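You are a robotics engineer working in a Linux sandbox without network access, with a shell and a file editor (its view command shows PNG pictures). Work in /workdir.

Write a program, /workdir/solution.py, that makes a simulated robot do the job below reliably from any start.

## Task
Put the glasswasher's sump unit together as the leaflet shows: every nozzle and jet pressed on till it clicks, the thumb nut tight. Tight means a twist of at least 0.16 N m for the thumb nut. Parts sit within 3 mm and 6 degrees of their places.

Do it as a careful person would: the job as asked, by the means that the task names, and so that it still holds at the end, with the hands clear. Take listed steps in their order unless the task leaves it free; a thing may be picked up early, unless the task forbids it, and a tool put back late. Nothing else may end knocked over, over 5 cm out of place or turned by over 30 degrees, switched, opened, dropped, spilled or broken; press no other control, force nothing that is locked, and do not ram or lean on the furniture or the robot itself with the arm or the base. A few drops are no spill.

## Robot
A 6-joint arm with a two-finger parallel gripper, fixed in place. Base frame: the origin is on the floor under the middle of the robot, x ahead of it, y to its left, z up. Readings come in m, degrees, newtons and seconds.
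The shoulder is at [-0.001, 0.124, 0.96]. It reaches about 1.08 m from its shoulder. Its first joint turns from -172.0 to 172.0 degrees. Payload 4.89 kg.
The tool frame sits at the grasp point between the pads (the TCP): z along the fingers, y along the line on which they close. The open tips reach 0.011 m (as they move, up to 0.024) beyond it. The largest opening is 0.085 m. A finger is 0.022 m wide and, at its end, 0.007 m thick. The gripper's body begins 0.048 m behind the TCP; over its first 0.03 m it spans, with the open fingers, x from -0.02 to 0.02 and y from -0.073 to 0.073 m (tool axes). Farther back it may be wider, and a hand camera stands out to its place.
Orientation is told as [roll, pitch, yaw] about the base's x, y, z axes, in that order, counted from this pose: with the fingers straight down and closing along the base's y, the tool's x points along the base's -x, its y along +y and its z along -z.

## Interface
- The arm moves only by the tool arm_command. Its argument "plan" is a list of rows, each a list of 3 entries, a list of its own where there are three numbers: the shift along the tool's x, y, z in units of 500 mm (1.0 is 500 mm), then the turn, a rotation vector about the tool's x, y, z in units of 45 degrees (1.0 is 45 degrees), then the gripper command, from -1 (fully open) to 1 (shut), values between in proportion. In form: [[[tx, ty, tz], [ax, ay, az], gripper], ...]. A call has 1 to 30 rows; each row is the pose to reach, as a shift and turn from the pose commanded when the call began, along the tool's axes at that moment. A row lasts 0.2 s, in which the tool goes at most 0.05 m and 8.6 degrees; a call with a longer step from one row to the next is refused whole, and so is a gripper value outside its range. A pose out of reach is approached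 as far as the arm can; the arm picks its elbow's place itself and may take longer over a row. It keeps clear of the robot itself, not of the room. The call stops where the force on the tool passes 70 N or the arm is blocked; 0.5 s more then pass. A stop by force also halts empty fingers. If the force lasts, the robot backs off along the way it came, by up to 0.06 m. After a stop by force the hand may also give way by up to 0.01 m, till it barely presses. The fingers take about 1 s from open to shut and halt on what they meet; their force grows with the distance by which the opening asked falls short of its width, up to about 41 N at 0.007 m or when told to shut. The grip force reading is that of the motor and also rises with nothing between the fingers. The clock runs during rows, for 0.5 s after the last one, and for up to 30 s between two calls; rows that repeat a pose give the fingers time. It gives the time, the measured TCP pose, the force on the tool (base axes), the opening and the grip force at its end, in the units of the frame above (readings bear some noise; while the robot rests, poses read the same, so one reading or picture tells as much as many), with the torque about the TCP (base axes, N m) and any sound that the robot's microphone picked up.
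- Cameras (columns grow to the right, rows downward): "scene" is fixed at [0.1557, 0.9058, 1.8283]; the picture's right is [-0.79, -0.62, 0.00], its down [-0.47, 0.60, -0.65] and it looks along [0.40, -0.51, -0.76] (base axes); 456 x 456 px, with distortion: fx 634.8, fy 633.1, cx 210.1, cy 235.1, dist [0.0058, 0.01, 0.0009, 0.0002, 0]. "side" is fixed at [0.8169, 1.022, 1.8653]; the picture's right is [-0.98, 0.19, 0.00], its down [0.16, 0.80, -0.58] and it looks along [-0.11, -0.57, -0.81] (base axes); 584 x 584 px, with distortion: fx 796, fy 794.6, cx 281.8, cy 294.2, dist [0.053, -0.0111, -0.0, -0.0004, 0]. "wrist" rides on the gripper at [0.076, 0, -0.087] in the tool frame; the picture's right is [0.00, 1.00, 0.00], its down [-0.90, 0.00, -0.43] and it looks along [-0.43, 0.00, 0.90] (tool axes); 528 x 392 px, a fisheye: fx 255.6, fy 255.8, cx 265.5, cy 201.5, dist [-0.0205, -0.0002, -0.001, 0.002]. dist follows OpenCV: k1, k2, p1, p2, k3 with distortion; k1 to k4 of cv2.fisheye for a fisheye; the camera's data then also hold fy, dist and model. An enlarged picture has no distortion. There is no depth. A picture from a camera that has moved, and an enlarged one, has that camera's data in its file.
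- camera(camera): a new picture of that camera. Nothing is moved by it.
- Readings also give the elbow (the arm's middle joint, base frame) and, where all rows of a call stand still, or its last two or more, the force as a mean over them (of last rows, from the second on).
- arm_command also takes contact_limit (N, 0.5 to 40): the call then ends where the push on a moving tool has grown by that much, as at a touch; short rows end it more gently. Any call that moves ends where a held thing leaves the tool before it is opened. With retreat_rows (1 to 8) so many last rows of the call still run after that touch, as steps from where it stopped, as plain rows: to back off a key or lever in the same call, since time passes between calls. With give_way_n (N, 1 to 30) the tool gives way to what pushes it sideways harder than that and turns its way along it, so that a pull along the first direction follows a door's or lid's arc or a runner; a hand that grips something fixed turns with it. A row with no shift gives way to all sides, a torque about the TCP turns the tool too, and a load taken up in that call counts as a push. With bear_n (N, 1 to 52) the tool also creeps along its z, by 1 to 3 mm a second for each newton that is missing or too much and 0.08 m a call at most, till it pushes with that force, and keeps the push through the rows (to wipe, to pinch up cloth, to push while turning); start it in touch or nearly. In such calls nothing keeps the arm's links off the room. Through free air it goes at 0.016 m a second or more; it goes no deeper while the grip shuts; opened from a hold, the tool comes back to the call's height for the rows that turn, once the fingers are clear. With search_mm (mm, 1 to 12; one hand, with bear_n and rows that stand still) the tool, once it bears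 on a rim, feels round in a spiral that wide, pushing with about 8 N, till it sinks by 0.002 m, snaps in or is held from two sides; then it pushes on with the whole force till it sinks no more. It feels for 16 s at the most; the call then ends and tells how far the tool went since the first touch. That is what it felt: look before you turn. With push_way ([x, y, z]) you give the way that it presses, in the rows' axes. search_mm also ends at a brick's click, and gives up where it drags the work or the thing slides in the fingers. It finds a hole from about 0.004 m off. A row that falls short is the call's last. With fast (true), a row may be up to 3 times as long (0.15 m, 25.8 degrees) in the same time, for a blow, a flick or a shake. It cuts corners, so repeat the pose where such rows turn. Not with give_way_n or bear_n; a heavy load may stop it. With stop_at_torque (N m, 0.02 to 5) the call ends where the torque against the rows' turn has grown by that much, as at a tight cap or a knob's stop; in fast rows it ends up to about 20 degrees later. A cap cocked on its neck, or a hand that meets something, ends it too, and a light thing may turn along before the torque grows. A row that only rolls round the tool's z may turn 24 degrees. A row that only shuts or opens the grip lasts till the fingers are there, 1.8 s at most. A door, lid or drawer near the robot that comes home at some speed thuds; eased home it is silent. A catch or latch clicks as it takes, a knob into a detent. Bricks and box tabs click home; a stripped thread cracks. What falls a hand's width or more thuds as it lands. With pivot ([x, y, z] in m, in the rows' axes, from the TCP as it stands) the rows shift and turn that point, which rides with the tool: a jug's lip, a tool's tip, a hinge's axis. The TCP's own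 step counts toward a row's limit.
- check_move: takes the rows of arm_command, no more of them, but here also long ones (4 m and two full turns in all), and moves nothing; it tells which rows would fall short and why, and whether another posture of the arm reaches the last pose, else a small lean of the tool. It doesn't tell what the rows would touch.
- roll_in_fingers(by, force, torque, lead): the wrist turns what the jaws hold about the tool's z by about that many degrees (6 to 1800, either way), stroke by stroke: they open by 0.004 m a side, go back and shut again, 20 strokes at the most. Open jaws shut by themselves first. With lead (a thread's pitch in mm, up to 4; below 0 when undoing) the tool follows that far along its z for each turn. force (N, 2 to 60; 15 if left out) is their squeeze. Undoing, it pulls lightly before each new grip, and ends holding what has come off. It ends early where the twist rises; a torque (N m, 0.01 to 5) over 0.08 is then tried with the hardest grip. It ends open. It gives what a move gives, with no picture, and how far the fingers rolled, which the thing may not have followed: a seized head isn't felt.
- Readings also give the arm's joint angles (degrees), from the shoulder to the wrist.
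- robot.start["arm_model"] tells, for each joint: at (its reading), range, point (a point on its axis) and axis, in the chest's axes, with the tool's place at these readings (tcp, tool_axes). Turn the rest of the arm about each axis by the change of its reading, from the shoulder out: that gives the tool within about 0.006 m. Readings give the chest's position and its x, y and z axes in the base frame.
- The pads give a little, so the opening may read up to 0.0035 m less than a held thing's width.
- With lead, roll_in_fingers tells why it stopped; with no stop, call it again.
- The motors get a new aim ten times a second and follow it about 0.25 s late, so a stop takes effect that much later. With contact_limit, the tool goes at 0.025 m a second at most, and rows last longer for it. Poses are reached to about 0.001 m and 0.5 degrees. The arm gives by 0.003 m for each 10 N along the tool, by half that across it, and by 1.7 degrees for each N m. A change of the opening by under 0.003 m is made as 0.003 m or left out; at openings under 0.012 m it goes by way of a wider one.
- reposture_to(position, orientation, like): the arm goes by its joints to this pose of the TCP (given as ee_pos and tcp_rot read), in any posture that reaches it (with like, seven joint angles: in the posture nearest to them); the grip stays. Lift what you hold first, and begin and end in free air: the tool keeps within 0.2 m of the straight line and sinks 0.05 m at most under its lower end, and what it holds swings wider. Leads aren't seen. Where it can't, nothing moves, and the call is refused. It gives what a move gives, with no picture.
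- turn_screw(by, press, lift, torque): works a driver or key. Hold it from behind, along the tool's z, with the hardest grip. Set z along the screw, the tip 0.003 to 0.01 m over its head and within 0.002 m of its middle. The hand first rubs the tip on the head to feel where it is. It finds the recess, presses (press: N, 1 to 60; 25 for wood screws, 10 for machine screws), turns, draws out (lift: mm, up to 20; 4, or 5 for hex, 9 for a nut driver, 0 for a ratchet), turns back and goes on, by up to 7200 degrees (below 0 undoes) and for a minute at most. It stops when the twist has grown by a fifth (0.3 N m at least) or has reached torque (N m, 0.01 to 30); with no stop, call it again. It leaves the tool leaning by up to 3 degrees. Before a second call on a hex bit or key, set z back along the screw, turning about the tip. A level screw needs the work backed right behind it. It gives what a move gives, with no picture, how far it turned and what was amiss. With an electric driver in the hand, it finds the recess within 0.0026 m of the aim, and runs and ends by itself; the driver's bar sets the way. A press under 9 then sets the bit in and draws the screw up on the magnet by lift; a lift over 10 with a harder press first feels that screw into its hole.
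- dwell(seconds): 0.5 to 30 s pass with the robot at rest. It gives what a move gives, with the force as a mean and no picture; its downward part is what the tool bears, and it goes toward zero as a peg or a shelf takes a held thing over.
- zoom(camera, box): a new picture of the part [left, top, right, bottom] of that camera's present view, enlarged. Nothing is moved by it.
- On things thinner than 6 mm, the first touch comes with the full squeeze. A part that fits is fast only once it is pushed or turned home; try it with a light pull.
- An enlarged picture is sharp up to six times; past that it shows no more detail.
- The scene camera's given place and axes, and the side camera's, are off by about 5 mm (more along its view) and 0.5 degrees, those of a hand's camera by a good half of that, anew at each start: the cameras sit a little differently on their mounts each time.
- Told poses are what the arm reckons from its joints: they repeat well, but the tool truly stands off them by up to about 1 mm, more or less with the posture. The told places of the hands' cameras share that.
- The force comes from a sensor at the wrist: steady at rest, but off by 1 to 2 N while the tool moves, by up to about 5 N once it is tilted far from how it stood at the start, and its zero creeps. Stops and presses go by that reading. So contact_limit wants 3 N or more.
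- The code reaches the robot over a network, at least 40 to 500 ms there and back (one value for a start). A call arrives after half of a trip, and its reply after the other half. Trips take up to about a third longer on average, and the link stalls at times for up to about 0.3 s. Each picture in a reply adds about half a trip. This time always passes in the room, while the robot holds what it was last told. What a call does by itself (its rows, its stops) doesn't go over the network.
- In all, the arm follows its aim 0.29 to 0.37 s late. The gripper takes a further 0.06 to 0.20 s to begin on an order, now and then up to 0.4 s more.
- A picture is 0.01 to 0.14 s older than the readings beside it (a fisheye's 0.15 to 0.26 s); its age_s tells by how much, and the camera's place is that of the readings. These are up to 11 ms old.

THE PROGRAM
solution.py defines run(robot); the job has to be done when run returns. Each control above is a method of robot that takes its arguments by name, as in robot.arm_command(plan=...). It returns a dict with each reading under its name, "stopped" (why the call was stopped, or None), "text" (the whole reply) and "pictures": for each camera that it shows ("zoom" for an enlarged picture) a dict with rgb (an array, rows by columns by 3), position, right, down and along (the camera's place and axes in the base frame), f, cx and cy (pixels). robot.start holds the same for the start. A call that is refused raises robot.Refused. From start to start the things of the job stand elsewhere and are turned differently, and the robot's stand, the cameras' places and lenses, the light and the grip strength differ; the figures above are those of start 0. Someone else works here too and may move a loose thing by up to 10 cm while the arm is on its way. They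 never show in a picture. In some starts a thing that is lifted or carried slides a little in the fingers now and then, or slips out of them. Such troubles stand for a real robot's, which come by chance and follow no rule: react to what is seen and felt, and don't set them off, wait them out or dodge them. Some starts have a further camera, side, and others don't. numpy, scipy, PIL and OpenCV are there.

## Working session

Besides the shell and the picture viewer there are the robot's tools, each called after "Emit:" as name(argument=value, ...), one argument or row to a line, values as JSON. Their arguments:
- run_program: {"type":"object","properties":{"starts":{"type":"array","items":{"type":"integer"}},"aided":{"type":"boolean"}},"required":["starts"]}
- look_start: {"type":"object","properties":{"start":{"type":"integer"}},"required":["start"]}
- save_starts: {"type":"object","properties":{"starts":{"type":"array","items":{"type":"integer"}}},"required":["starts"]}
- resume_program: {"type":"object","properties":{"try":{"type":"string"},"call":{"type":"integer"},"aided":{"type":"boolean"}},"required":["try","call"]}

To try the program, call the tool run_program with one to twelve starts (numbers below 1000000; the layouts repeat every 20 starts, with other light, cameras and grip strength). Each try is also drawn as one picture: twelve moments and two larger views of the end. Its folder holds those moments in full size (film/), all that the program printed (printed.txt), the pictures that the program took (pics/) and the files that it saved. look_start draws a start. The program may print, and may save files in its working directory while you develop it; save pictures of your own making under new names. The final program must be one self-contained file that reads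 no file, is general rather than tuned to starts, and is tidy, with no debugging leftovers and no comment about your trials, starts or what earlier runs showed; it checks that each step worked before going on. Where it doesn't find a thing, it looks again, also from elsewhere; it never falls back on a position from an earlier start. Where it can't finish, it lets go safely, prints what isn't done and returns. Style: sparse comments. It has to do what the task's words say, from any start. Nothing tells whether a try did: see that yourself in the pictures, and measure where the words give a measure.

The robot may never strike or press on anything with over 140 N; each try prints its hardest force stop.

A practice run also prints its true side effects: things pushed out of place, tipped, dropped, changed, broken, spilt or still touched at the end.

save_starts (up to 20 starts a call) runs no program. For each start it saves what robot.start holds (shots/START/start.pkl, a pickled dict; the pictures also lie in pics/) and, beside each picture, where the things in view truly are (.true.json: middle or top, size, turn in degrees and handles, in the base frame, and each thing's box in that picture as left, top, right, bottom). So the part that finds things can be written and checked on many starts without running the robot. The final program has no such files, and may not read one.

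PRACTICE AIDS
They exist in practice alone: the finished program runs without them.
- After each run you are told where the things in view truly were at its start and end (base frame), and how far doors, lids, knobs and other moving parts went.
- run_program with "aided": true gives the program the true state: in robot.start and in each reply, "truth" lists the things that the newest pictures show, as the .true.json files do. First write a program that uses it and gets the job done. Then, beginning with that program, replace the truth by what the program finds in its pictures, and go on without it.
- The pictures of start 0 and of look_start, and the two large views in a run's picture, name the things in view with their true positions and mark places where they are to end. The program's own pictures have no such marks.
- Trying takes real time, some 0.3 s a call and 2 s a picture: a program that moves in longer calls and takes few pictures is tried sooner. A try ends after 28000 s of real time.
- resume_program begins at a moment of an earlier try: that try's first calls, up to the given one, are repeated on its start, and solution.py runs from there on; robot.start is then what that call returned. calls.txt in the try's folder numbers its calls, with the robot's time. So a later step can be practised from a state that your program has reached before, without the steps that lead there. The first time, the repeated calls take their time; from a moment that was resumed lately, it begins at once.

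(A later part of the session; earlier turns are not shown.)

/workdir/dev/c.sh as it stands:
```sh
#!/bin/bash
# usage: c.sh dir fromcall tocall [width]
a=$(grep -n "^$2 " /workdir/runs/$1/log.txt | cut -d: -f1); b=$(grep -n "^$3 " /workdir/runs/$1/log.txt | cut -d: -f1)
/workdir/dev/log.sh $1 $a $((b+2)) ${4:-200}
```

Emit:
run_program(
  starts=[60,61,62,63,64,65,66,67,68,69],
)

```text
start 60: the program ran to its end; ended at 1175 s after 544 calls; force stops 0; side effects: none; picture: runs/031_start60/film.png
truly, at the start (base frame, m): sump plate middle [0.666, 0.241, 0.799], turned -90.0 degrees; fine filter middle [0.775, 0.006, 0.744], turned -90.0 degrees; scrap strainer middle [0.824, 0.201, 0.74], turned -10.0 degrees; overflow pipe middle [0.533, -0.24, 0.745], turned -111.0 degrees; bearing ring middle [0.766, 0.461, 0.736], turned -89.0 degrees; wash arm middle [0.679, 0.593, 0.739], turned -179.0 degrees; spacer bush middle [0.507, 0.227, 0.728], turned 177.0 degrees; rinse arm middle [0.68, 0.525, 0.737], turned -179.0 degrees; bearing ring middle [0.691, 0.459, 0.736], turned -89.0 degrees; wash nozzle middle [0.792, -0.225, 0.728], turned -5.0 degrees; wash nozzle middle [0.489, -0.072, 0.728], turned 21.0 degrees; wash nozzle middle [0.497, 0.13, 0.728], turned 137.0 degrees; wash nozzle middle [0.927, -0.076, 0.728], turned 100.0 degrees; rinse jet middle [0.502, -0.004, 0.728], turned 46.0 degrees; rinse jet middle [0.548, -0.029, 0.734], turned 91.0 degrees; rinse jet middle [0.648, -0.225, 0.728], turned 67.0 degrees
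truly, at the end (base frame, m): sump plate middle [0.666, 0.24, 0.799], turned -90.0 degrees; fine filter middle [0.617, 0.326, 0.76], turned -50.0 degrees; scrap strainer middle [0.617, 0.326, 0.774], turned 10.0 degrees; overflow pipe middle [0.616, 0.156, 0.767], turned -61.0 degrees; bearing ring middle [0.666, 0.24, 0.862], turned -90.0 degrees; wash arm middle [0.665, 0.241, 0.813], turned 90.0 degrees; spacer bush middle [0.665, 0.24, 0.832], turned 32.0 degrees; rinse arm middle [0.666, 0.24, 0.851], turned 180.0 degrees; bearing ring middle [0.666, 0.24, 0.797], turned -98.0 degrees; wash nozzle middle [0.666, 0.356, 0.826], turned 115.0 degrees; wash nozzle middle [0.666, 0.301, 0.826], turned 110.0 degrees; wash nozzle middle [0.665, 0.181, 0.826], turned -161.0 degrees; wash nozzle middle [0.665, 0.126, 0.826], turned -180.0 degrees; rinse jet middle [0.558, 0.241, 0.862], turned 46.0 degrees; rinse jet middle [0.721, 0.24, 0.862], turned 91.0 degrees; rinse jet middle [0.774, 0.24, 0.862], turned 98.0 degrees
Trying again: the wash nozzle doesn't lie as it seemed
Trying again: the wash nozzle doesn't lie as it seemed
Trying again: the wash nozzle missed its peg
Trying again: the spacer bush slipped out of the fingers

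start 61: the program ran to its end; ended at 966 s after 503 calls; force stops 0; side effects: none; picture: runs/031_start61/film.png
truly, at the start (base frame, m): sump plate middle [0.704, 0.136, 0.799], turned -88.0 degrees; fine filter middle [0.825, -0.094, 0.744], turned -90.0 degrees; scrap strainer middle [0.825, -0.168, 0.746], turned -90.0 degrees; overflow pipe middle [0.819, -0.232, 0.751], turned -90.0 degrees; bearing ring middle [0.821, 0.35, 0.736], turned -89.0 degrees; wash arm middle [0.733, 0.482, 0.739], turned -179.0 degrees; spacer bush middle [0.552, 0.225, 0.728], turned -87.0 degrees; rinse arm middle [0.734, 0.415, 0.737], turned -179.0 degrees; bearing ring middle [0.746, 0.349, 0.736], turned -89.0 degrees; wash nozzle middle [0.547, -0.154, 0.728], turned 168.0 degrees; wash nozzle middle [0.552, 0.024, 0.728], turned -147.0 degrees; wash nozzle middle [0.547, -0.328, 0.728], turned -59.0 degrees; wash nozzle middle [0.918, -0.295, 0.728], turned -159.0 degrees; rinse jet middle [0.604, -0.331, 0.728], turned 2.0 degrees; rinse jet middle [0.815, -0.358, 0.728], turned 174.0 degrees; rinse jet middle [0.533, -0.015, 0.728], turned -177.0 degrees
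truly, at the end (base frame, m): sump plate middle [0.704, 0.136, 0.799], turned -88.0 degrees; fine filter middle [0.653, 0.22, 0.76], turned -58.0 degrees; scrap strainer middle [0.653, 0.221, 0.774], turned -58.0 degrees; overflow pipe middle [0.657, 0.05, 0.767], turned -68.0 degrees; bearing ring middle [0.821, 0.35, 0.736], turned -89.0 degrees; wash arm middle [0.704, 0.136, 0.813], turned 142.0 degrees; spacer bush middle [0.552, 0.225, 0.728], turned -87.0 degrees; rinse arm middle [0.734, 0.415, 0.737], turned -179.0 degrees; bearing ring middle [0.705, 0.137, 0.797], turned -95.0 degrees; wash nozzle middle [0.657, 0.173, 0.827], turned -53.0 degrees; wash nozzle middle [0.752, 0.099, 0.826], turned 135.0 degrees; wash nozzle middle [0.704, 0.289, 0.728], turned -67.0 degrees; wash nozzle middle [0.795, 0.066, 0.827], turned -155.0 degrees; rinse jet middle [0.604, -0.331, 0.728], turned 2.0 degrees; rinse jet middle [0.815, -0.358, 0.728], turned 174.0 degrees; rinse jet middle [0.533, -0.015, 0.728], turned -177.0 degrees
Trying again: the wash nozzle slipped out of the fingers
Trying again: there is no room to take the wash nozzle
Trying again: there is no room to take the wash nozzle
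Trying again: there is no room to take the wash nozzle
Trying again: the wash nozzle doesn't lie as it seemed
Trying again: the wash nozzle doesn't lie as it seemed
Trying again: the wash nozzle doesn't lie as it seemed
Trying again: the wash nozzle doesn't lie as it seemed
Trying again: the wash nozzle doesn't lie as it seemed
Trying again: the wash nozzle doesn't lie as it seemed
Trying again: the wash nozzle isn't where it was
Trying again: the wash nozzle doesn't lie as it seemed
Trying again: the wash nozzle isn't where it was
Trying again: there is no room to take the wash nozzle
Trying again: the wash nozzle doesn't lie as it seemed
Trying again: the wash nozzle doesn't lie as it seemed
Trying again: the wash nozzle doesn't lie as it seemed
Trying again: the wash nozzle doesn't lie as it seemed
Trying again: the wash nozzle doesn't lie as it seemed
Not done: the wash nozzle couldn't be fitted.
Not fitted: wash nozzle, spacer bush, rinse arm, bearing ring, thumb nut, rinse jet, rinse jet, rinse jet, rinse jet

start 62: the program ran to its end; ended at 1097 s after 491 calls; force stops 0; side effects: none; picture: runs/031_start62/film.png
truly, at the start (base frame, m): sump plate middle [0.567, 0.034, 0.799], turned -90.0 degrees; fine filter middle [0.675, -0.194, 0.744], turned -90.0 degrees; scrap strainer middle [0.382, -0.293, 0.74], turned -103.0 degrees; overflow pipe middle [0.651, -0.43, 0.745], turned 73.0 degrees; bearing ring middle [0.65, 0.243, 0.736], turned -91.0 degrees; wash arm middle [0.567, 0.379, 0.739], turned 179.0 degrees; spacer bush middle [0.391, 0.006, 0.728], turned -146.0 degrees; rinse arm middle [0.566, 0.311, 0.737], turned 179.0 degrees; bearing ring middle [0.575, 0.244, 0.736], turned -91.0 degrees; wash nozzle middle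 [0.44, -0.183, 0.734], turned 124.0 degrees; wash nozzle middle [0.581, -0.421, 0.728], turned -37.0 degrees; wash nozzle middle [0.421, 0.064, 0.728], turned -93.0 degrees; wash nozzle middle [0.389, -0.059, 0.728], turned -23.0 degrees; rinse jet middle [0.439, -0.224, 0.734], turned -51.0 degrees; rinse jet middle [0.391, -0.128, 0.728], turned 103.0 degrees; rinse jet middle [0.489, -0.436, 0.728], turned -84.0 degrees
truly, at the end (base frame, m): sump plate middle [0.567, 0.034, 0.799], turned -90.0 degrees; fine filter middle [0.518, 0.119, 0.761], turned -79.0 degrees; scrap strainer middle [0.518, 0.12, 0.775], turned -43.0 degrees; overflow pipe middle [0.517, -0.051, 0.767], turned 103.0 degrees; bearing ring middle [0.567, 0.034, 0.862], turned -112.0 degrees; wash arm middle [0.566, 0.034, 0.813], turned 91.0 degrees; spacer bush middle [0.566, 0.034, 0.832], turned -159.0 degrees; rinse arm middle [0.567, 0.034, 0.851], turned 180.0 degrees; bearing ring middle [0.567, 0.034, 0.797], turned -111.0 degrees; wash nozzle middle [0.568, -0.081, 0.826], turned 75.0 degrees; wash nozzle middle [0.565, 0.149, 0.826], turned 108.0 degrees; wash nozzle middle [0.567, -0.026, 0.826], turned -172.0 degrees; wash nozzle middle [0.566, 0.094, 0.826], turned 126.0 degrees; rinse jet middle [0.622, 0.034, 0.862], turned -2.0 degrees; rinse jet middle [0.512, 0.035, 0.862], turned 143.0 degrees; rinse jet middle [0.459, 0.035, 0.862], turned -29.0 degrees
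Trying again: the spacer bush isn't where it was

start 63: the program ran to its end; ended at 1024 s after 473 calls; force stops 0; side effects: none; picture: runs/031_start63/film.png
truly, at the start (base frame, m): sump plate middle [0.617, 0.184, 0.799], turned -90.0 degrees; fine filter middle [0.723, -0.036, 0.744], turned -92.0 degrees; scrap strainer middle [0.721, -0.11, 0.746], turned -92.0 degrees; overflow pipe middle [0.759, -0.261, 0.745], turned -85.0 degrees; bearing ring middle [0.7, 0.402, 0.736], turned -88.0 degrees; wash arm middle [0.619, 0.529, 0.739], turned -172.0 degrees; spacer bush middle [0.46, 0.306, 0.728], turned -68.0 degrees; rinse arm middle [0.612, 0.465, 0.737], turned -178.0 degrees; bearing ring middle [0.625, 0.399, 0.736], turned -88.0 degrees; wash nozzle middle [0.485, -0.127, 0.734], turned -24.0 degrees; wash nozzle middle [0.774, 0.071, 0.728], turned 9.0 degrees; wash nozzle middle [0.899, -0.082, 0.728], turned 67.0 degrees; wash nozzle middle [0.431, -0.138, 0.728], turned 146.0 degrees; rinse jet middle [0.438, -0.025, 0.728], turned -44.0 degrees; rinse jet middle [0.472, 0.076, 0.728], turned -1.0 degrees; rinse jet middle [0.685, -0.272, 0.728], turned -9.0 degrees
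truly, at the end (base frame, m): sump plate middle [0.617, 0.184, 0.799], turned -90.0 degrees; fine filter middle [0.568, 0.269, 0.76], turned -61.0 degrees; scrap strainer middle [0.567, 0.268, 0.774], turned -62.0 degrees; overflow pipe middle [0.567, 0.099, 0.767], turned -35.0 degrees; bearing ring middle [0.617, 0.184, 0.862], turned -99.0 degrees; wash arm middle [0.617, 0.184, 0.813], turned 91.0 degrees; spacer bush middle [0.617, 0.184, 0.832], turned -88.0 degrees; rinse arm middle [0.617, 0.184, 0.851], turned -180.0 degrees; bearing ring middle [0.617, 0.184, 0.797], turned -100.0 degrees; wash nozzle middle [0.616, 0.244, 0.826], turned 136.0 degrees; wash nozzle middle [0.617, 0.124, 0.826], turned -70.0 degrees; wash nozzle middle [0.615, 0.299, 0.826], turned 59.0 degrees; wash nozzle middle [0.618, 0.069, 0.826], turned -123.0 degrees; rinse jet middle [0.672, 0.184, 0.862], turned -43.0 degrees; rinse jet middle [0.562, 0.183, 0.862], turned 9.0 degrees; rinse jet middle [0.509, 0.183, 0.862], turned 22.0 degrees
Trying again: the rinse jet missed its peg

start 64: the program ran to its end; ended at 1213 s after 564 calls; force stops 0; side effects: none; picture: runs/031_start64/film.png
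truly, at the start (base frame, m): sump plate middle [0.567, 0.134, 0.799], turned -90.0 degrees; fine filter middle [0.675, -0.094, 0.744], turned -90.0 degrees; scrap strainer middle [0.675, -0.168, 0.746], turned -90.0 degrees; overflow pipe middle [0.512, -0.339, 0.745], turned -6.0 degrees; bearing ring middle [0.654, 0.361, 0.736], turned -91.0 degrees; wash arm middle [0.571, 0.497, 0.739], turned 179.0 degrees; spacer bush middle [0.44, 0.369, 0.734], turned -122.0 degrees; rinse arm middle [0.57, 0.429, 0.737], turned 179.0 degrees; bearing ring middle [0.579, 0.363, 0.736], turned -91.0 degrees; wash nozzle middle [0.393, 0.032, 0.728], turned 121.0 degrees; wash nozzle middle [0.395, -0.269, 0.728], turned -102.0 degrees; wash nozzle middle [0.425, 0.171, 0.728], turned 24.0 degrees; wash nozzle middle [0.585, -0.309, 0.728], turned -34.0 degrees; rinse jet middle [0.424, -0.339, 0.728], turned -108.0 degrees; rinse jet middle [0.69, -0.314, 0.728], turned -178.0 degrees; rinse jet middle [0.706, 0.079, 0.728], turned -143.0 degrees
truly, at the end (base frame, m): sump plate middle [0.552, 0.108, 0.799], turned -91.0 degrees; fine filter middle [0.504, 0.194, 0.76], turned -61.0 degrees; scrap strainer middle [0.504, 0.194, 0.774], turned -71.0 degrees; overflow pipe middle [0.5, 0.024, 0.767], turned 33.0 degrees; bearing ring middle [0.552, 0.108, 0.862], turned -112.0 degrees; wash arm middle [0.551, 0.108, 0.813], turned 88.0 degrees; spacer bush middle [0.551, 0.108, 0.832], turned -134.0 degrees; rinse arm middle [0.552, 0.108, 0.851], turned 179.0 degrees; bearing ring middle [0.551, 0.108, 0.797], turned -114.0 degrees; wash nozzle middle [0.553, 0.168, 0.826], turned -70.0 degrees; wash nozzle middle [0.547, -0.007, 0.826], turned -24.0 degrees;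 wash nozzle middle [0.549, 0.048, 0.827], turned -68.0 degrees; wash nozzle middle [0.555, 0.223, 0.826], turned -39.0 degrees; rinse jet middle [0.66, 0.105, 0.862], turned -28.0 degrees; rinse jet middle [0.444, 0.11, 0.862], turned -111.0 degrees; rinse jet middle [0.497, 0.109, 0.862], turned 143.0 degrees
Trying again: the wash nozzle has slid in the fingers
Trying again: the wash nozzle missed its peg
Trying again: the rinse jet missed its peg

start 65: the program ran to its end; ended at 988 s after 508 calls; force stops 0; side effects: none; picture: runs/031_start65/film.png
truly, at the start (base frame, m): sump plate middle [0.667, 0.184, 0.799], turned -90.0 degrees; fine filter middle [0.775, -0.044, 0.744], turned -90.0 degrees; scrap strainer middle [0.637, -0.287, 0.74], turned -122.0 degrees; overflow pipe middle [0.889, -0.261, 0.745], turned 167.0 degrees; bearing ring middle [0.758, 0.405, 0.736], turned -88.0 degrees; wash arm middle [0.669, 0.536, 0.739], turned -178.0 degrees; spacer bush middle [0.82, 0.275, 0.728], turned -159.0 degrees; rinse arm middle [0.671, 0.468, 0.737], turned -178.0 degrees; bearing ring middle [0.683, 0.403, 0.736], turned -88.0 degrees; wash nozzle middle [0.757, -0.275, 0.728], turned 3.0 degrees; wash nozzle middle [0.875, -0.19, 0.728], turned 31.0 degrees; wash nozzle middle [0.491, 0.147, 0.728], turned 10.0 degrees; wash nozzle middle [0.481, -0.242, 0.728], turned 66.0 degrees; rinse jet middle [0.482, -0.126, 0.728], turned 161.0 degrees; rinse jet middle [0.539, -0.294, 0.728], turned -81.0 degrees; rinse jet middle [0.819, 0.188, 0.728], turned -121.0 degrees
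truly, at the end (base frame, m): sump plate middle [0.667, 0.184, 0.799], turned -90.0 degrees; fine filter middle [0.617, 0.269, 0.76], turned -50.0 degrees; scrap strainer middle [0.618, 0.269, 0.774], turned -62.0 degrees; overflow pipe middle [0.617, 0.099, 0.767], turned -153.0 degrees; bearing ring middle [0.668, 0.184, 0.862], turned -87.0 degrees; wash arm middle [0.666, 0.184, 0.813], turned 90.0 degrees; spacer bush middle [0.666, 0.184, 0.832], turned -169.0 degrees; rinse arm middle [0.668, 0.184, 0.851], turned -180.0 degrees; bearing ring middle [0.667, 0.184, 0.797], turned -87.0 degrees; wash nozzle middle [0.667, 0.299, 0.826], turned 133.0 degrees; wash nozzle middle [0.667, 0.244, 0.826], turned 152.0 degrees; wash nozzle middle [0.666, 0.124, 0.826], turned -81.0 degrees; wash nozzle middle [0.666, 0.069, 0.826], turned 16.0 degrees; rinse jet middle [0.56, 0.184, 0.862], turned 160.0 degrees; rinse jet middle [0.776, 0.184, 0.862], turned -36.0 degrees; rinse jet middle [0.723, 0.184, 0.862], turned 120.0 degrees
Trying again: the hand was held up on its way
Trying again: the wash arm slipped out of the fingers

start 66: the program ran to its end; ended at 1023 s after 509 calls; force stops 0; side effects: none; picture: runs/031_start66/film.png
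truly, at the start (base frame, m): sump plate middle [0.621, 0.151, 0.799], turned -90.0 degrees; fine filter middle [0.725, -0.094, 0.744], turned -90.0 degrees; scrap strainer middle [0.862, -0.217, 0.74], turned -150.0 degrees; overflow pipe middle [0.719, -0.232, 0.751], turned -90.0 degrees; bearing ring middle [0.712, 0.358, 0.736], turned -90.0 degrees; wash arm middle [0.627, 0.492, 0.739], turned 180.0 degrees; spacer bush middle [0.786, 0.293, 0.728], turned -17.0 degrees; rinse arm middle [0.627, 0.424, 0.737], turned 180.0 degrees; bearing ring middle [0.637, 0.358, 0.736], turned -90.0 degrees; wash nozzle middle [0.587, -0.081, 0.734], turned -90.0 degrees; wash nozzle middle [0.44, 0.103, 0.728], turned -95.0 degrees; wash nozzle middle [0.75, -0.314, 0.728], turned 11.0 degrees; wash nozzle middle [0.433, 0.054, 0.728], turned -163.0 degrees; rinse jet middle [0.49, -0.308, 0.728], turned -54.0 degrees; rinse jet middle [0.487, -0.212, 0.734], turned -15.0 degrees; rinse jet middle [0.488, -0.154, 0.734], turned -164.0 degrees
truly, at the end (base frame, m): sump plate middle [0.621, 0.151, 0.799], turned -90.0 degrees; fine filter middle [0.572, 0.237, 0.76], turned -40.0 degrees; scrap strainer middle [0.572, 0.237, 0.774], turned -149.0 degrees; overflow pipe middle [0.572, 0.066, 0.767], turned -89.0 degrees; bearing ring middle [0.622, 0.151, 0.862], turned -90.0 degrees; wash arm middle [0.621, 0.152, 0.813], turned 90.0 degrees; spacer bush middle [0.621, 0.152, 0.832], turned 24.0 degrees; rinse arm middle [0.622, 0.151, 0.851], turned -180.0 degrees; bearing ring middle [0.621, 0.152, 0.797], turned -90.0 degrees; wash nozzle middle [0.622, 0.037, 0.826], turned -151.0 degrees; wash nozzle middle [0.621, 0.092, 0.826], turned 106.0 degrees;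 wash nozzle middle [0.62, 0.267, 0.826], turned 1.0 degrees; wash nozzle middle [0.62, 0.212, 0.826], turned -62.0 degrees; rinse jet middle [0.73, 0.152, 0.862], turned 7.0 degrees; rinse jet middle [0.677, 0.152, 0.862], turned 56.0 degrees; rinse jet middle [0.567, 0.151, 0.862], turned -138.0 degrees
Trying again: the wash nozzle missed its peg
Trying again: the rinse jet isn't where it was
Trying again: the rinse jet doesn't lie as it seemed

start 67: the program ran to its end; ended at 751 s after 417 calls; force stops 0; side effects: none; picture: runs/031_start67/film.png
truly, at the start (base frame, m): sump plate middle [0.617, 0.134, 0.799], turned -90.0 degrees; fine filter middle [0.725, -0.094, 0.744], turned -90.0 degrees; scrap strainer middle [0.634, -0.328, 0.74], turned 22.0 degrees; overflow pipe middle [0.762, 0.102, 0.745], turned -17.0 degrees; bearing ring middle [0.698, 0.359, 0.736], turned -87.0 degrees; wash arm middle [0.606, 0.488, 0.739], turned -177.0 degrees; spacer bush middle [0.746, 0.379, 0.734], turned -67.0 degrees; rinse arm middle [0.61, 0.42, 0.737], turned -177.0 degrees; bearing ring middle [0.623, 0.355, 0.736], turned -87.0 degrees; wash nozzle middle [0.819, -0.21, 0.728], turned 138.0 degrees; wash nozzle middle [0.458, 0.012, 0.728], turned -173.0 degrees; wash nozzle middle [0.441, -0.148, 0.728], turned 139.0 degrees; wash nozzle middle [0.475, -0.316, 0.728], turned 172.0 degrees; rinse jet middle [0.523, -0.37, 0.728], turned -63.0 degrees; rinse jet middle [0.508, -0.196, 0.734], turned 136.0 degrees; rinse jet middle [0.479, 0.052, 0.728], turned 178.0 degrees
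truly, at the end (base frame, m): sump plate middle [0.617, 0.134, 0.799], turned -90.0 degrees; fine filter middle [0.568, 0.219, 0.76], turned -40.0 degrees; scrap strainer middle [0.567, 0.219, 0.774], turned 75.0 degrees; overflow pipe middle [0.567, 0.049, 0.767], turned -47.0 degrees; bearing ring middle [0.698, 0.359, 0.736], turned -87.0 degrees; wash arm middle [0.617, 0.134, 0.813], turned 52.0 degrees; spacer bush middle [0.746, 0.379, 0.734], turned -67.0 degrees; rinse arm middle [0.61, 0.42, 0.737], turned -177.0 degrees; bearing ring middle [0.617, 0.134, 0.797], turned -118.0 degrees; wash nozzle middle [0.546, 0.043, 0.826], turned -87.0 degrees; wash nozzle middle [0.58, 0.087, 0.826], turned 19.0 degrees; wash nozzle middle [0.654, 0.181, 0.826], turned -167.0 degrees; wash nozzle middle [0.556, -0.131, 0.734], turned -139.0 degrees; rinse jet middle [0.523, -0.37, 0.728], turned -63.0 degrees; rinse jet middle [0.508, -0.196, 0.734], turned 136.0 degrees; rinse jet middle [0.479, 0.052, 0.728], turned 178.0 degrees
Trying again: the fingers didn't get the scrap strainer
Trying again: the wash nozzle missed its peg
Trying again: the wash nozzle missed its peg
Trying again: the wash nozzle has slid in the fingers
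Trying again: the wash nozzle has slid in the fingers
Trying again: the wash nozzle missed its peg
Not done: the sump plate wasn't found again.
Not fitted: wash nozzle, spacer bush, rinse arm, bearing ring, thumb nut, rinse jet, rinse jet, rinse jet, rinse jet

start 68: the program ran to its end; ended at 1170 s after 625 calls; force stops 0; side effects: none; picture: runs/031_start68/film.png
truly, at the start (base frame, m): sump plate middle [0.686, -0.402, 0.799], turned -135.0 degrees; fine filter middle [0.592, -0.634, 0.744], turned -135.0 degrees; scrap strainer middle [0.633, -0.833, 0.74], turned 164.0 degrees; overflow pipe middle [0.377, -0.768, 0.745], turned 26.0 degrees; bearing ring middle [0.891, -0.313, 0.736], turned -135.0 degrees; wash arm middle [0.925, -0.158, 0.739], turned 135.0 degrees; spacer bush middle [0.726, -0.179, 0.734], turned -85.0 degrees; rinse arm middle [0.877, -0.206, 0.737], turned 135.0 degrees; bearing ring middle [0.838, -0.26, 0.736], turned -135.0 degrees; wash nozzle middle [0.742, -0.555, 0.728], turned -130.0 degrees; wash nozzle middle [0.626, -0.244, 0.728], turned 69.0 degrees; wash nozzle middle [0.451, -0.378, 0.728], turned 8.0 degrees; wash nozzle middle [0.297, -0.719, 0.728], turned 11.0 degrees; rinse jet middle [0.817, -0.477, 0.728], turned -2.0 degrees; rinse jet middle [0.422, -0.404, 0.728], turned -36.0 degrees; rinse jet middle [0.242, -0.654, 0.728], turned 50.0 degrees
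truly, at the end (base frame, m): sump plate middle [0.686, -0.402, 0.799], turned -135.0 degrees; fine filter middle [0.711, -0.306, 0.76], turned -90.0 degrees; scrap strainer middle [0.712, -0.306, 0.774], turned -171.0 degrees; overflow pipe middle [0.591, -0.428, 0.767], turned 61.0 degrees; bearing ring middle [0.686, -0.402, 0.862], turned -139.0 degrees; wash arm middle [0.686, -0.403, 0.813], turned 50.0 degrees; spacer bush middle [0.686, -0.403, 0.832], turned -100.0 degrees; rinse arm middle [0.686, -0.403, 0.851], turned 135.0 degrees; bearing ring middle [0.686, -0.402, 0.797], turned -141.0 degrees; wash nozzle middle [0.648, -0.449, 0.826], turned 149.0 degrees; wash nozzle middle [0.724, -0.357, 0.826], turned 158.0 degrees; wash nozzle middle [0.612, -0.491, 0.826], turned -2.0 degrees; wash nozzle middle [0.76, -0.315, 0.827], turned 154.0 degrees; rinse jet middle [0.725, -0.441, 0.862], turned -2.0 degrees; rinse jet middle [0.609, -0.327, 0.862], turned -21.0 degrees; rinse jet middle [0.474, -0.542, 0.734], turned 81.0 degrees
Trying again: the wash nozzle missed its peg
Trying again: the rinse jet missed its peg
Trying again: there is no room to fit the rinse jet as it is held
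Trying again: there is no room to fit the rinse jet as it is held
Trying again: there is no room to fit the rinse jet as it is held
Trying again: there is no room to fit the rinse jet as it is held
Trying again: there is no room to fit the rinse jet as it is held
Trying again: there is no room to fit the rinse jet as it is held
Trying again: there is no room to fit the rinse jet as it is held
Trying again: there is no room to fit the rinse jet as it is held
Trying again: there is no room to fit the rinse jet as it is held
Trying again: there is no room to fit the rinse jet as it is held
Trying again: there is no room to fit the rinse jet as it is held
Trying again: there is no room to fit the rinse jet as it is held
Trying again: there is no room to fit the rinse jet as it is held
Not done: the rinse jet couldn't be fitted.
Not fitted: rinse jet

start 69: the program ran to its end; ended at 984 s after 469 calls; force stops 0; side effects: none; picture: runs/031_start69/film.png
truly, at the start (base frame, m): sump plate middle [0.664, 0.045, 0.799], turned -90.0 degrees; fine filter middle [0.775, -0.194, 0.744], turned -90.0 degrees; scrap strainer middle [0.753, -0.424, 0.74], turned 83.0 degrees; overflow pipe middle [0.955, -0.311, 0.745], turned 18.0 degrees; bearing ring middle [0.759, 0.258, 0.736], turned -95.0 degrees; wash arm middle [0.685, 0.398, 0.739], turned 175.0 degrees; spacer bush middle [0.511, 0.092, 0.728], turned -160.0 degrees; rinse arm middle [0.679, 0.33, 0.737], turned 175.0 degrees; bearing ring middle [0.684, 0.264, 0.736], turned -95.0 degrees; wash nozzle middle [0.491, -0.308, 0.728], turned 23.0 degrees; wash nozzle middle [0.542, -0.156, 0.734], turned 45.0 degrees; wash nozzle middle [0.568, -0.401, 0.728], turned -168.0 degrees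; wash nozzle middle [0.624, -0.436, 0.728], turned 36.0 degrees; rinse jet middle [0.492, -0.09, 0.728], turned 68.0 degrees; rinse jet middle [0.522, -0.011, 0.728], turned 103.0 degrees; rinse jet middle [0.546, -0.208, 0.734], turned -71.0 degrees
truly, at the end (base frame, m): sump plate middle [0.664, 0.045, 0.799], turned -90.0 degrees; fine filter middle [0.614, 0.129, 0.76], turned -61.0 degrees; scrap strainer middle [0.614, 0.129, 0.774], turned 133.0 degrees; overflow pipe middle [0.614, -0.041, 0.767], turned 27.0 degrees; bearing ring middle [0.664, 0.045, 0.862], turned -105.0 degrees; wash arm middle [0.663, 0.045, 0.813], turned 91.0 degrees; spacer bush middle [0.663, 0.044, 0.832], turned -169.0 degrees; rinse arm middle [0.664, 0.045, 0.851], turned -180.0 degrees; bearing ring middle [0.663, 0.045, 0.797], turned -116.0 degrees; wash nozzle middle [0.662, 0.105, 0.826], turned 114.0 degrees; wash nozzle middle [0.664, -0.015, 0.826], turned 6.0 degrees; wash nozzle middle [0.665, -0.07, 0.826], turned -177.0 degrees; wash nozzle middle [0.662, 0.16, 0.826], turned 23.0 degrees; rinse jet middle [0.719, 0.045, 0.862], turned 89.0 degrees; rinse jet middle [0.609, 0.045, 0.862], turned -176.0 degrees; rinse jet middle [0.556, 0.044, 0.862], turned -61.0 degrees
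Trying again: the fine filter isn't where it was
Trying again: the rinse jet has slid in the fingers
```

```bash
cd /workdir; python3 dev/sum.py 031
```

```text
== 031_start60 41:held(pipe 0.47 [0.1 -0.1 -1.3] [-0.1 0.5 0.1]); 62:left11.6; 134:held(nozzle 0.18 [8.8 -11.5 1.1] [1.6 -5.7 -0.1]); 145:noclick; 147:held(nozzle 0.16 [-9.4 -8.6 2.0] [0.7 -0.7 0.0]); 147:depth 2.0; 150:heard: thud; 161:seen(nozzle 0.46 [16.8 -5.6 -3.1]); 161:!wash nozzle doesn't lie as it seemed; 164:!wash nozzle doesn't lie as it seemed; 167:seen(nozzle 0.46 [-0.1 0.1 0.0]); 171:set(nozzle 38 52 12.8); 252:noclick; 254:depth -0.8; 255:!wash nozzle missed its peg; 256:set(nozzle 0 1 14.8); 297:set(nozzle 32 1 13.7); 339:heard: thud; 339:!spacer bush slipped out of the fingers; 424:nut proud 0.1; 508:set(jet 24 1 24.6); 544:askew [0.0 -0.1]; (:held(nozzle) x3) 
== 031_start61 41:held(pipe 0.42 [0.3 0.3 -1.4] [-0.1 0.5 0.0]); 180:set(nozzle 24 1 20.5); 221:set(nozzle 18 0 42.3); 238:heard: thud; 238:!wash nozzle slipped out of the fingers; 256:RETRY there is no room to take the wash nozzle; 267:RETRY there is no room to take the wash nozzle; 328:!wash nozzle doesn't lie as it seemed; 331:!wash nozzle doesn't lie as it seemed; 346:seen(nozzle 0.06 [6.5 -6.5 0.0]); 346:!wash nozzle isn't where it was; 398:seen(nozzle 0.21 [-2.1 2.9 -0.0]); 398:!wash nozzle isn't where it was; (:RETRYthereisnoroomtotakethewashnozzle x4); (:!washnozzledoesn'tlieasitseemed x12) 
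== 031_start62 41:held(pipe 0.45 [0.6 -0.3 -0.3] [-0.0 0.1 0.0]); 187:set(nozzle 10 0 32.0); 226:set(nozzle 10 0 29.8); 261:seen(bush 0.04 [-6.3 1.6 -0.0]); 261:!spacer bush isn't where it was; 344:nut proud 0.0; 376:set(jet 10 0 32.0); 414:set(jet 10 0 42.8); 454:set(jet 24 1 15.5); 491:askew [-0.7 0.4] 
== 031_start63 152:set(nozzle 10 0 22.5); 310:nut proud 0.6; 368:set(jet 24 1 26.0); 387:held(jet 0.56 [-2.0 -0.1 2.2] [0.3 -1.9 0.0]); 394:noclick; 396:held(jet 0.56 [8.3 0.1 -10.4] [-1.0 -0.7 -0.0]); 396:depth 1.5; 397:!rinse jet missed its peg; 398:set(jet 2 1 40.1); 437:set(jet 10 0 33.0); 473:askew [0.1 0.3] 
== 031_start64 168:held(nozzle 0.6 [0.4 -0.3 -4.0] [0.4 -0.0 0.1]); 168:!wash nozzle has slid in the fingers; 169:set(nozzle 0 0 22.3); 241:set(nozzle 10 0 12.5); 272:noclick; 274:held(nozzle 0.74 [-0.5 -0.1 -2.6] [0.8 -1.4 -0.0]); 274:depth -1.0; 275:!wash nozzle missed its peg; 276:set(nozzle 0 1 24.8); 389:nut proud -0.3; 398:set(jet 18 0 35.6); 417:held(jet 0.55 [-3.0 0.2 2.2] [-0.7 -4.1 0.0]); 423:noclick; 425:held(jet 0.58 [2.1 -0.6 -5.6] [1.0 -13.7 -0.0]); 425:depth 0.1; 426:!rinse jet missed its peg; 427:set(jet 18 1 22.3); 489:set(jet 18 0 20.7); 529:set(jet 10 0 17.6); 564:askew [0.0 -0.7] 
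== 031_start65 114:!hand was held up on its way; 115:!wash arm slipped out of the fingers; 130:held(arm 0.66 [-0.6 -0.2 3.1] [-0.0 -0.5 2.6]); 132:left60.8; 134:left61.2; 175:set(nozzle 10 0 37.5); 214:set(nozzle 10 0 45.5); 254:set(nozzle 24 1 15.8); 373:nut proud -0.2; 382:set(jet 24 1 35.9); 427:held(jet 0.61 [-0.7 0.4 1.8] [0.8 -0.3 0.0]); 452:held(jet 0.6 [0.9 0.5 -2.4] [-0.7 -0.3 -0.0]); 473:set(jet 24 1 27.0); 508:askew [0.2 -0.4]; (:left x6) 
== 031_start66 194:noclick; 196:held(nozzle 0.76 [0.9 0.3 -3.3] [-1.0 1.1 -0.1]); 196:depth -0.6; 197:!wash nozzle missed its peg; 198:set(nozzle 0 1 29.5); 240:set(nozzle 24 1 32.4); 355:nut proud -0.3; 364:set(jet 10 0 39.9); 402:seen(jet 0.04 [1.1 5.7 0.0]); 402:!rinse jet isn't where it was; 408:!rinse jet doesn't lie as it seemed; 437:set(jet 18 0 36.2); 475:set(jet 10 0 39.5); 509:askew [0.1 0.2] 
== 031_start67 72:!fingers didn't get the scrap strainer; 124:held(arm 0.69 [-1.1 -0.2 2.9] [-0.1 -0.7 -3.3]); 127:left61.3; 202:noclick; 204:held(nozzle 0.58 [-0.4 -0.0 -3.3] [0.5 -0.9 -0.1]); 204:depth 0.8; 205:!wash nozzle missed its peg; 206:set(nozzle 0 1 13.8); 225:held(nozzle 0.67 [-0.3 0.1 -2.0] [0.7 -2.0 0.0]); 236:noclick; 238:depth -0.7; 239:!wash nozzle missed its peg; 244:!wash nozzle has slid in the fingers; 245:set(nozzle 2 1 22.7); 264:!wash nozzle has slid in the fingers; 265:set(nozzle 0 0 34.0); 303:set(nozzle 10 0 28.0); 402:seat(nozzle 0.2 [11.7 2.0 -0.0]); (:noclick x4); (:held(nozzle) x4); (:depth x4); (:!washnozzlemisseditspeg x3); (:set(nozzle) x5) 
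== 031_start68 204:set(nozzle 32 1 25.7); 237:noclick; 239:held(nozzle 0.7 [0.2 -0.1 -2.1] [-2.2 -0.1 0.0]); 239:depth -1.6; 240:!wash nozzle missed its peg; 256:noclick; 258:held(nozzle 0.58 [-0.6 -0.1 -1.6] [1.3 -5.9 -0.1]); 258:depth 6.7; 354:nut proud 0.1; 365:set(jet 10 0 33.7); 380:set(jet 0 0 35.2); 399:held(jet 0.61 [-1.2 0.0 2.9] [-0.0 3.2 -0.0]); 409:held(jet 0.64 [-0.3 -0.4 -4.2] [-0.6 -14.8 0.1]); 410:!rinse jet missed its peg; 411:set(jet 12 0 34.0); 501:set(jet 24 1 31.5); 516:RETRY there is no room to fit the rinse jet as it is held; 517:RETRY there is no room to fit the rinse jet as it is held; (:noclick x3); (:depth x3); (:set(jet) x10); (:held(jet) x3); (:RETRYthereisnoroomtofittherinsejetasitisheld x13) 
== 031_start69 50:seen(filter 0.09 [6.4 5.4 0.0]); 50:!fine filter isn't where it was; 130:set(nozzle 0 0 37.0); 196:set(nozzle 10 0 35.8); 237:set(nozzle 18 0 29.4); 348:nut proud 0.2; 408:held(jet 0.66 [3.3 0.2 -2.9] [-0.6 3.1 -0.0]); 408:!rinse jet has slid in the fingers; 409:set(jet 2 1 38.7); 469:askew [-0.1 0.4] 
```

```bash
cd /workdir && cat dev/log.sh; dev/c.sh 031_start60 122 152 170; echo; dev/c.sh 031_start60 238 256 170
```

```text
#!/bin/bash
# usage: log.sh dir from to
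sed -n "$2,$3p" /workdir/runs/$1/log.txt | grep -v ' zoom$' | sed -e 's/joints allow a turn[^]]*]//' -e 's/mean force: [^]]*]//' -e 's/the force on the tool changed by as much as was asked; the commanded pose now lies on the row.s line, as far along as the tool got/TOUCH/' -e 's/, / /g' -e 's/ plan=/ /' -e 's/contact_limit/lim/' | cut -c1-${4:-260}
122 mv 6 t=244 [639.3 312.1 940.4] [0.2 0.1 -69.9] F [0.0 -0.3 -0.1] M [0.06 0.0 0.0] w=85.3 | 
# inspect wash arm q=0.59 at=[665.7 241.7 800.2] d=[-0.0 1.1 -0.1] r=[0.2 -0.1 -0.0]
# ---- wash nozzle
# grasp 0 [-0.0 0.0 26.0] 23.8
124 mv 13 t=248 [496.4 131.5 788.9] [0.1 0.0 -60.1] F [-0.4 0.1 0.4] M [0.01 -0.03 0.01] w=33.7 | 
# seen q=0.69 at=[496.5 130.1 719.4] d=[0.4 -0.9 0.2] r=[0.0 0.0 -0.0]
126 mv 5 t=250 [496.2 130.8 765.2] [0.1 0.0 -60.1] F [-0.1 0.0 -0.1] M [0.01 0.0 0.01] w=33.7 | 
127 mv 2 t=252 [496.2 130.7 765.3] [0.1 0.0 -60.1] F [-0.4 0.1 0.1] M [0.0 -0.03 0.01] w=33.7 | 
128 mv 7 lim=4 t=254 [497.2 129.9 745.6] [0.1 0.0 -60.1] F [0.1 -0.3 0.5] M [0.05 0.05 0.01] w=33.7 | 
129 mv 1 t=256 [497.2 129.9 745.8] [0.1 0.0 -60.1] F [0.0 -0.2 0.6] M [0.03 0.02 0.02] w=19.7 |  
130 mv 3 t=257 [496.1 129.8 785.2] [0.1 0.0 -60.1] F [0.0 0.0 -0.5] M [0.02 0.01 -0.01] w=19.7 | 
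# room 16.9
131 mv 10 t=260 [665.8 129.8 894.3] [0.2 0.1 -90.0] F [-0.5 -0.1 -0.2] M [0.02 -0.05 0.0] w=15.3 | 
# seat q=0.86 at=[665.8 241.0 800.3] d=[0.0 0.4 0.0] r=[-0.0 -0.0 0.0]
133 mv 6 t=263 [665.8 180.2 870.9] [0.2 0.1 -90.0] F [0.1 0.0 0.6] M [0.01 0.03 0.02] w=15.3 | 
# held q=0.18 at=[9.3 -11.5 27.4] d=[8.8 -11.5 1.1] r=[1.6 -5.7 -0.1]
135 mv 3 t=266 [665.8 178.2 858.2] [0.2 4.5 -90.0] F [-0.6 -0.2 0.3] M [0.04 -0.07 -0.01] w=15.3 | 
136 mv 12 lim=4 t=269 [665.7 178.0 845.3] [0.2 4.5 -90.5] F [-0.4 0.1 1.3] M [-0.01 -0.03 0.01] w=15.3 |  stopped in row 12: TOUCH
# left 0.8
137 mv 2 t=270 [665.9 177.9 844.6] [0.4 4.6 -90.4] F [-1.2 1.9 15.0] M [0.03 0.03 0.06] w=15.3 | 
138 mv 1 t=272 [665.8 177.9 844.3] [0.5 4.6 -90.4] F [-0.9 0.1 19.9] M [0.04 0.05 0.06] w=15.3 | 
139 mv 1 t=273 [665.8 177.8 844.1] [0.7 4.7 -90.4] F [-0.6 1.9 25.9] M [0.09 0.07 0.07] w=15.3 | 
140 mv 1 t=274 [665.7 177.9 843.8] [0.7 4.8 -90.3] F [-2.0 1.9 32.5] M [0.1 0.1 0.12] w=15.3 | 
141 mv 1 t=275 [665.6 177.8 843.6] [0.9 4.9 -90.2] F [-2.2 3.6 38.6] M [0.16 0.07 0.12] w=15.3 | 
142 mv 1 t=276 [665.7 177.8 843.5] [1.0 4.9 -90.1] F [-2.8 3.9 43.3] M [0.12 0.12 0.18] w=15.3 | 
143 mv 1 t=277 [665.7 177.8 843.4] [1.1 4.9 -90.1] F [-2.9 1.8 49.2] M [0.16 0.14 0.2] w=15.3 | 
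144 mv 1 t=278 [665.9 177.6 843.0] [1.3 5.0 -90.1] F [-2.6 3.6 55.5] M [0.19 0.11 0.19] w=15.3 | 
145 mv 4 t=280 [665.7 177.8 844.7] [0.3 4.6 -90.5] F [0.4 2.6 6.3] M [0.05 -0.02 -0.02] w=15.3 | 
# clicked 0 5.9
146 mv 4 t=282 [665.7 180.4 849.1] [0.0 0.1 -90.5] F [0.1 0.0 -0.3] M [0.01 0.03 -0.01] w=15.0 | 
# held q=0.16 at=[-8.9 -8.6 28.4] d=[-9.4 -8.6 2.0] r=[0.7 -0.7 0.0]
# depth 2.0
148 mv 1 t=284 [665.9 180.3 849.2] [0.4 -0.2 -90.6] F [0.2 0.0 -0.3] M [0.04 0.04 0.01] w=17.3 |  
149 mv 1 t=286 [665.9 180.4 849.2] [0.4 -0.2 -90.5] F [0.0 -0.2 -0.2] M [0.05 0.02 0.0] w=27.2 |  
150 mv 2 t=287 [665.6 180.3 882.0] [0.4 -0.2 -90.5] F [-0.1 -0.3 -0.1] M [0.04 0.01 -0.01] w=27.2 |  heard: thud
151 mv 7 t=289 [643.0 245.4 939.8] [0.3 -0.2 -70.6] F [-0.3 -0.3 0.0] M [0.07 -0.03 0.01] w=85.3 | 
# inspect wash nozzle q=0.15 at=[662.8 190.0 822.3] d=[-2.7 9.4 4.0] r=[-0.0 -0.1 0.0]
153 mv 7 t=292 [606.4 215.5 939.5] [-0.2 -0.1 -30.5] F [0.2 0.2 -0.1] M [-0.01 0.03 0.01] w=85.3 | 

238 mv 6 t=452 [666.3 127.0 870.1] [0.3 0.2 -90.3] F [-0.2 -0.3 0.3] M [0.07 0.02 0.0] w=19.7 | 
# held q=0.76 at=[-0.5 0.1 25.4] d=[0.0 0.1 -0.9] r=[-0.1 0.3 -0.0]
240 mv 3 t=455 [666.5 125.1 857.0] [0.1 4.8 -90.3] F [-0.5 -0.2 0.3] M [0.04 -0.05 0.01] w=19.7 | 
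241 mv 12 lim=4 t=458 [665.9 124.4 845.1] [0.1 4.7 -90.3] F [0.1 -0.1 1.7] M [0.05 0.01 0.0] w=19.7 |  stopped in row 12: TOUCH
# left 1.5
242 mv 2 t=460 [666.5 124.4 843.3] [0.2 4.8 -90.3] F [-0.1 1.7 11.4] M [0.1 0.07 -0.02] w=19.7 | 
243 mv 1 t=461 [666.5 124.4 842.8] [0.3 4.9 -90.2] F [-0.2 -0.2 17.5] M [0.16 0.11 0.01] w=19.7 | 
244 mv 1 t=462 [666.3 123.8 842.1] [0.5 5.0 -90.2] F [0.1 1.4 22.3] M [0.21 0.1 0.01] w=19.7 | 
245 mv 1 t=463 [666.4 123.6 841.6] [0.5 5.0 -90.2] F [-1.0 1.8 27.4] M [0.19 0.15 0.04] w=19.7 | 
246 mv 1 t=464 [666.1 123.6 838.6] [0.5 4.9 -90.2] F [-0.9 -0.4 28.5] M [0.16 0.16 0.02] w=19.7 | 
247 mv 1 t=465 [665.9 123.5 838.0] [0.5 5.0 -90.2] F [-0.8 0.5 34.1] M [0.16 0.21 0.01] w=19.7 | 
248 mv 1 t=466 [665.6 123.4 837.4] [0.5 4.9 -90.2] F [-1.3 0.2 38.3] M [0.18 0.27 0.03] w=19.7 | 
249 mv 1 t=468 [666.0 123.3 836.9] [0.5 5.0 -90.2] F [-1.5 0.6 43.8] M [0.17 0.35 0.04] w=19.7 | 
250 mv 1 t=469 [666.6 123.3 836.1] [0.6 4.9 -90.3] F [-1.0 -1.2 50.0] M [0.17 0.45 0.02] w=19.7 | 
251 mv 1 t=470 [665.1 122.8 830.0] [0.1 5.4 -90.3] F [-0.9 -1.7 42.5] M [0.38 0.57 0.04] w=19.0 | 
252 mv 3 t=472 [666.7 123.0 833.4] [0.0 4.6 -90.2] F [-0.9 -2.1 9.8] M [0.0 0.11 0.05] w=19.0 | 
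# clicked 0 -1.0
253 mv 6 t=474 [665.8 126.1 842.0] [0.0 0.4 -90.2] F [-0.2 -0.3 -0.2] M [0.05 0.0 0.0] w=19.0 | 
# held q=0.67 at=[0.7 -0.1 15.7] d=[1.1 -0.2 -9.7] r=[0.7 0.4 0.0]
# depth -0.8
255 mv 11 t=478 [665.2 126.3 861.9] [0.0 0.4 -90.2] F [-0.1 -0.2 -0.5] M [0.04 0.02 -0.01] w=19.0 | 
# RETRY the wash nozzle missed its peg
256 mv 4 t=480 [665.3 126.5 891.8] [0.0 0.4 -90.2] F [0.1 0.0 -0.6] M [0.02 0.03 0.0] w=19.0 | 
# set down 0 1 14.8
257 mv 10 t=483 [626.2 -10.6 773.7] [0.0 0.4 -90.2] F [-0.2 -0.3 0.2] M [0.05 0.0 0.01] w=19.0 | 
```

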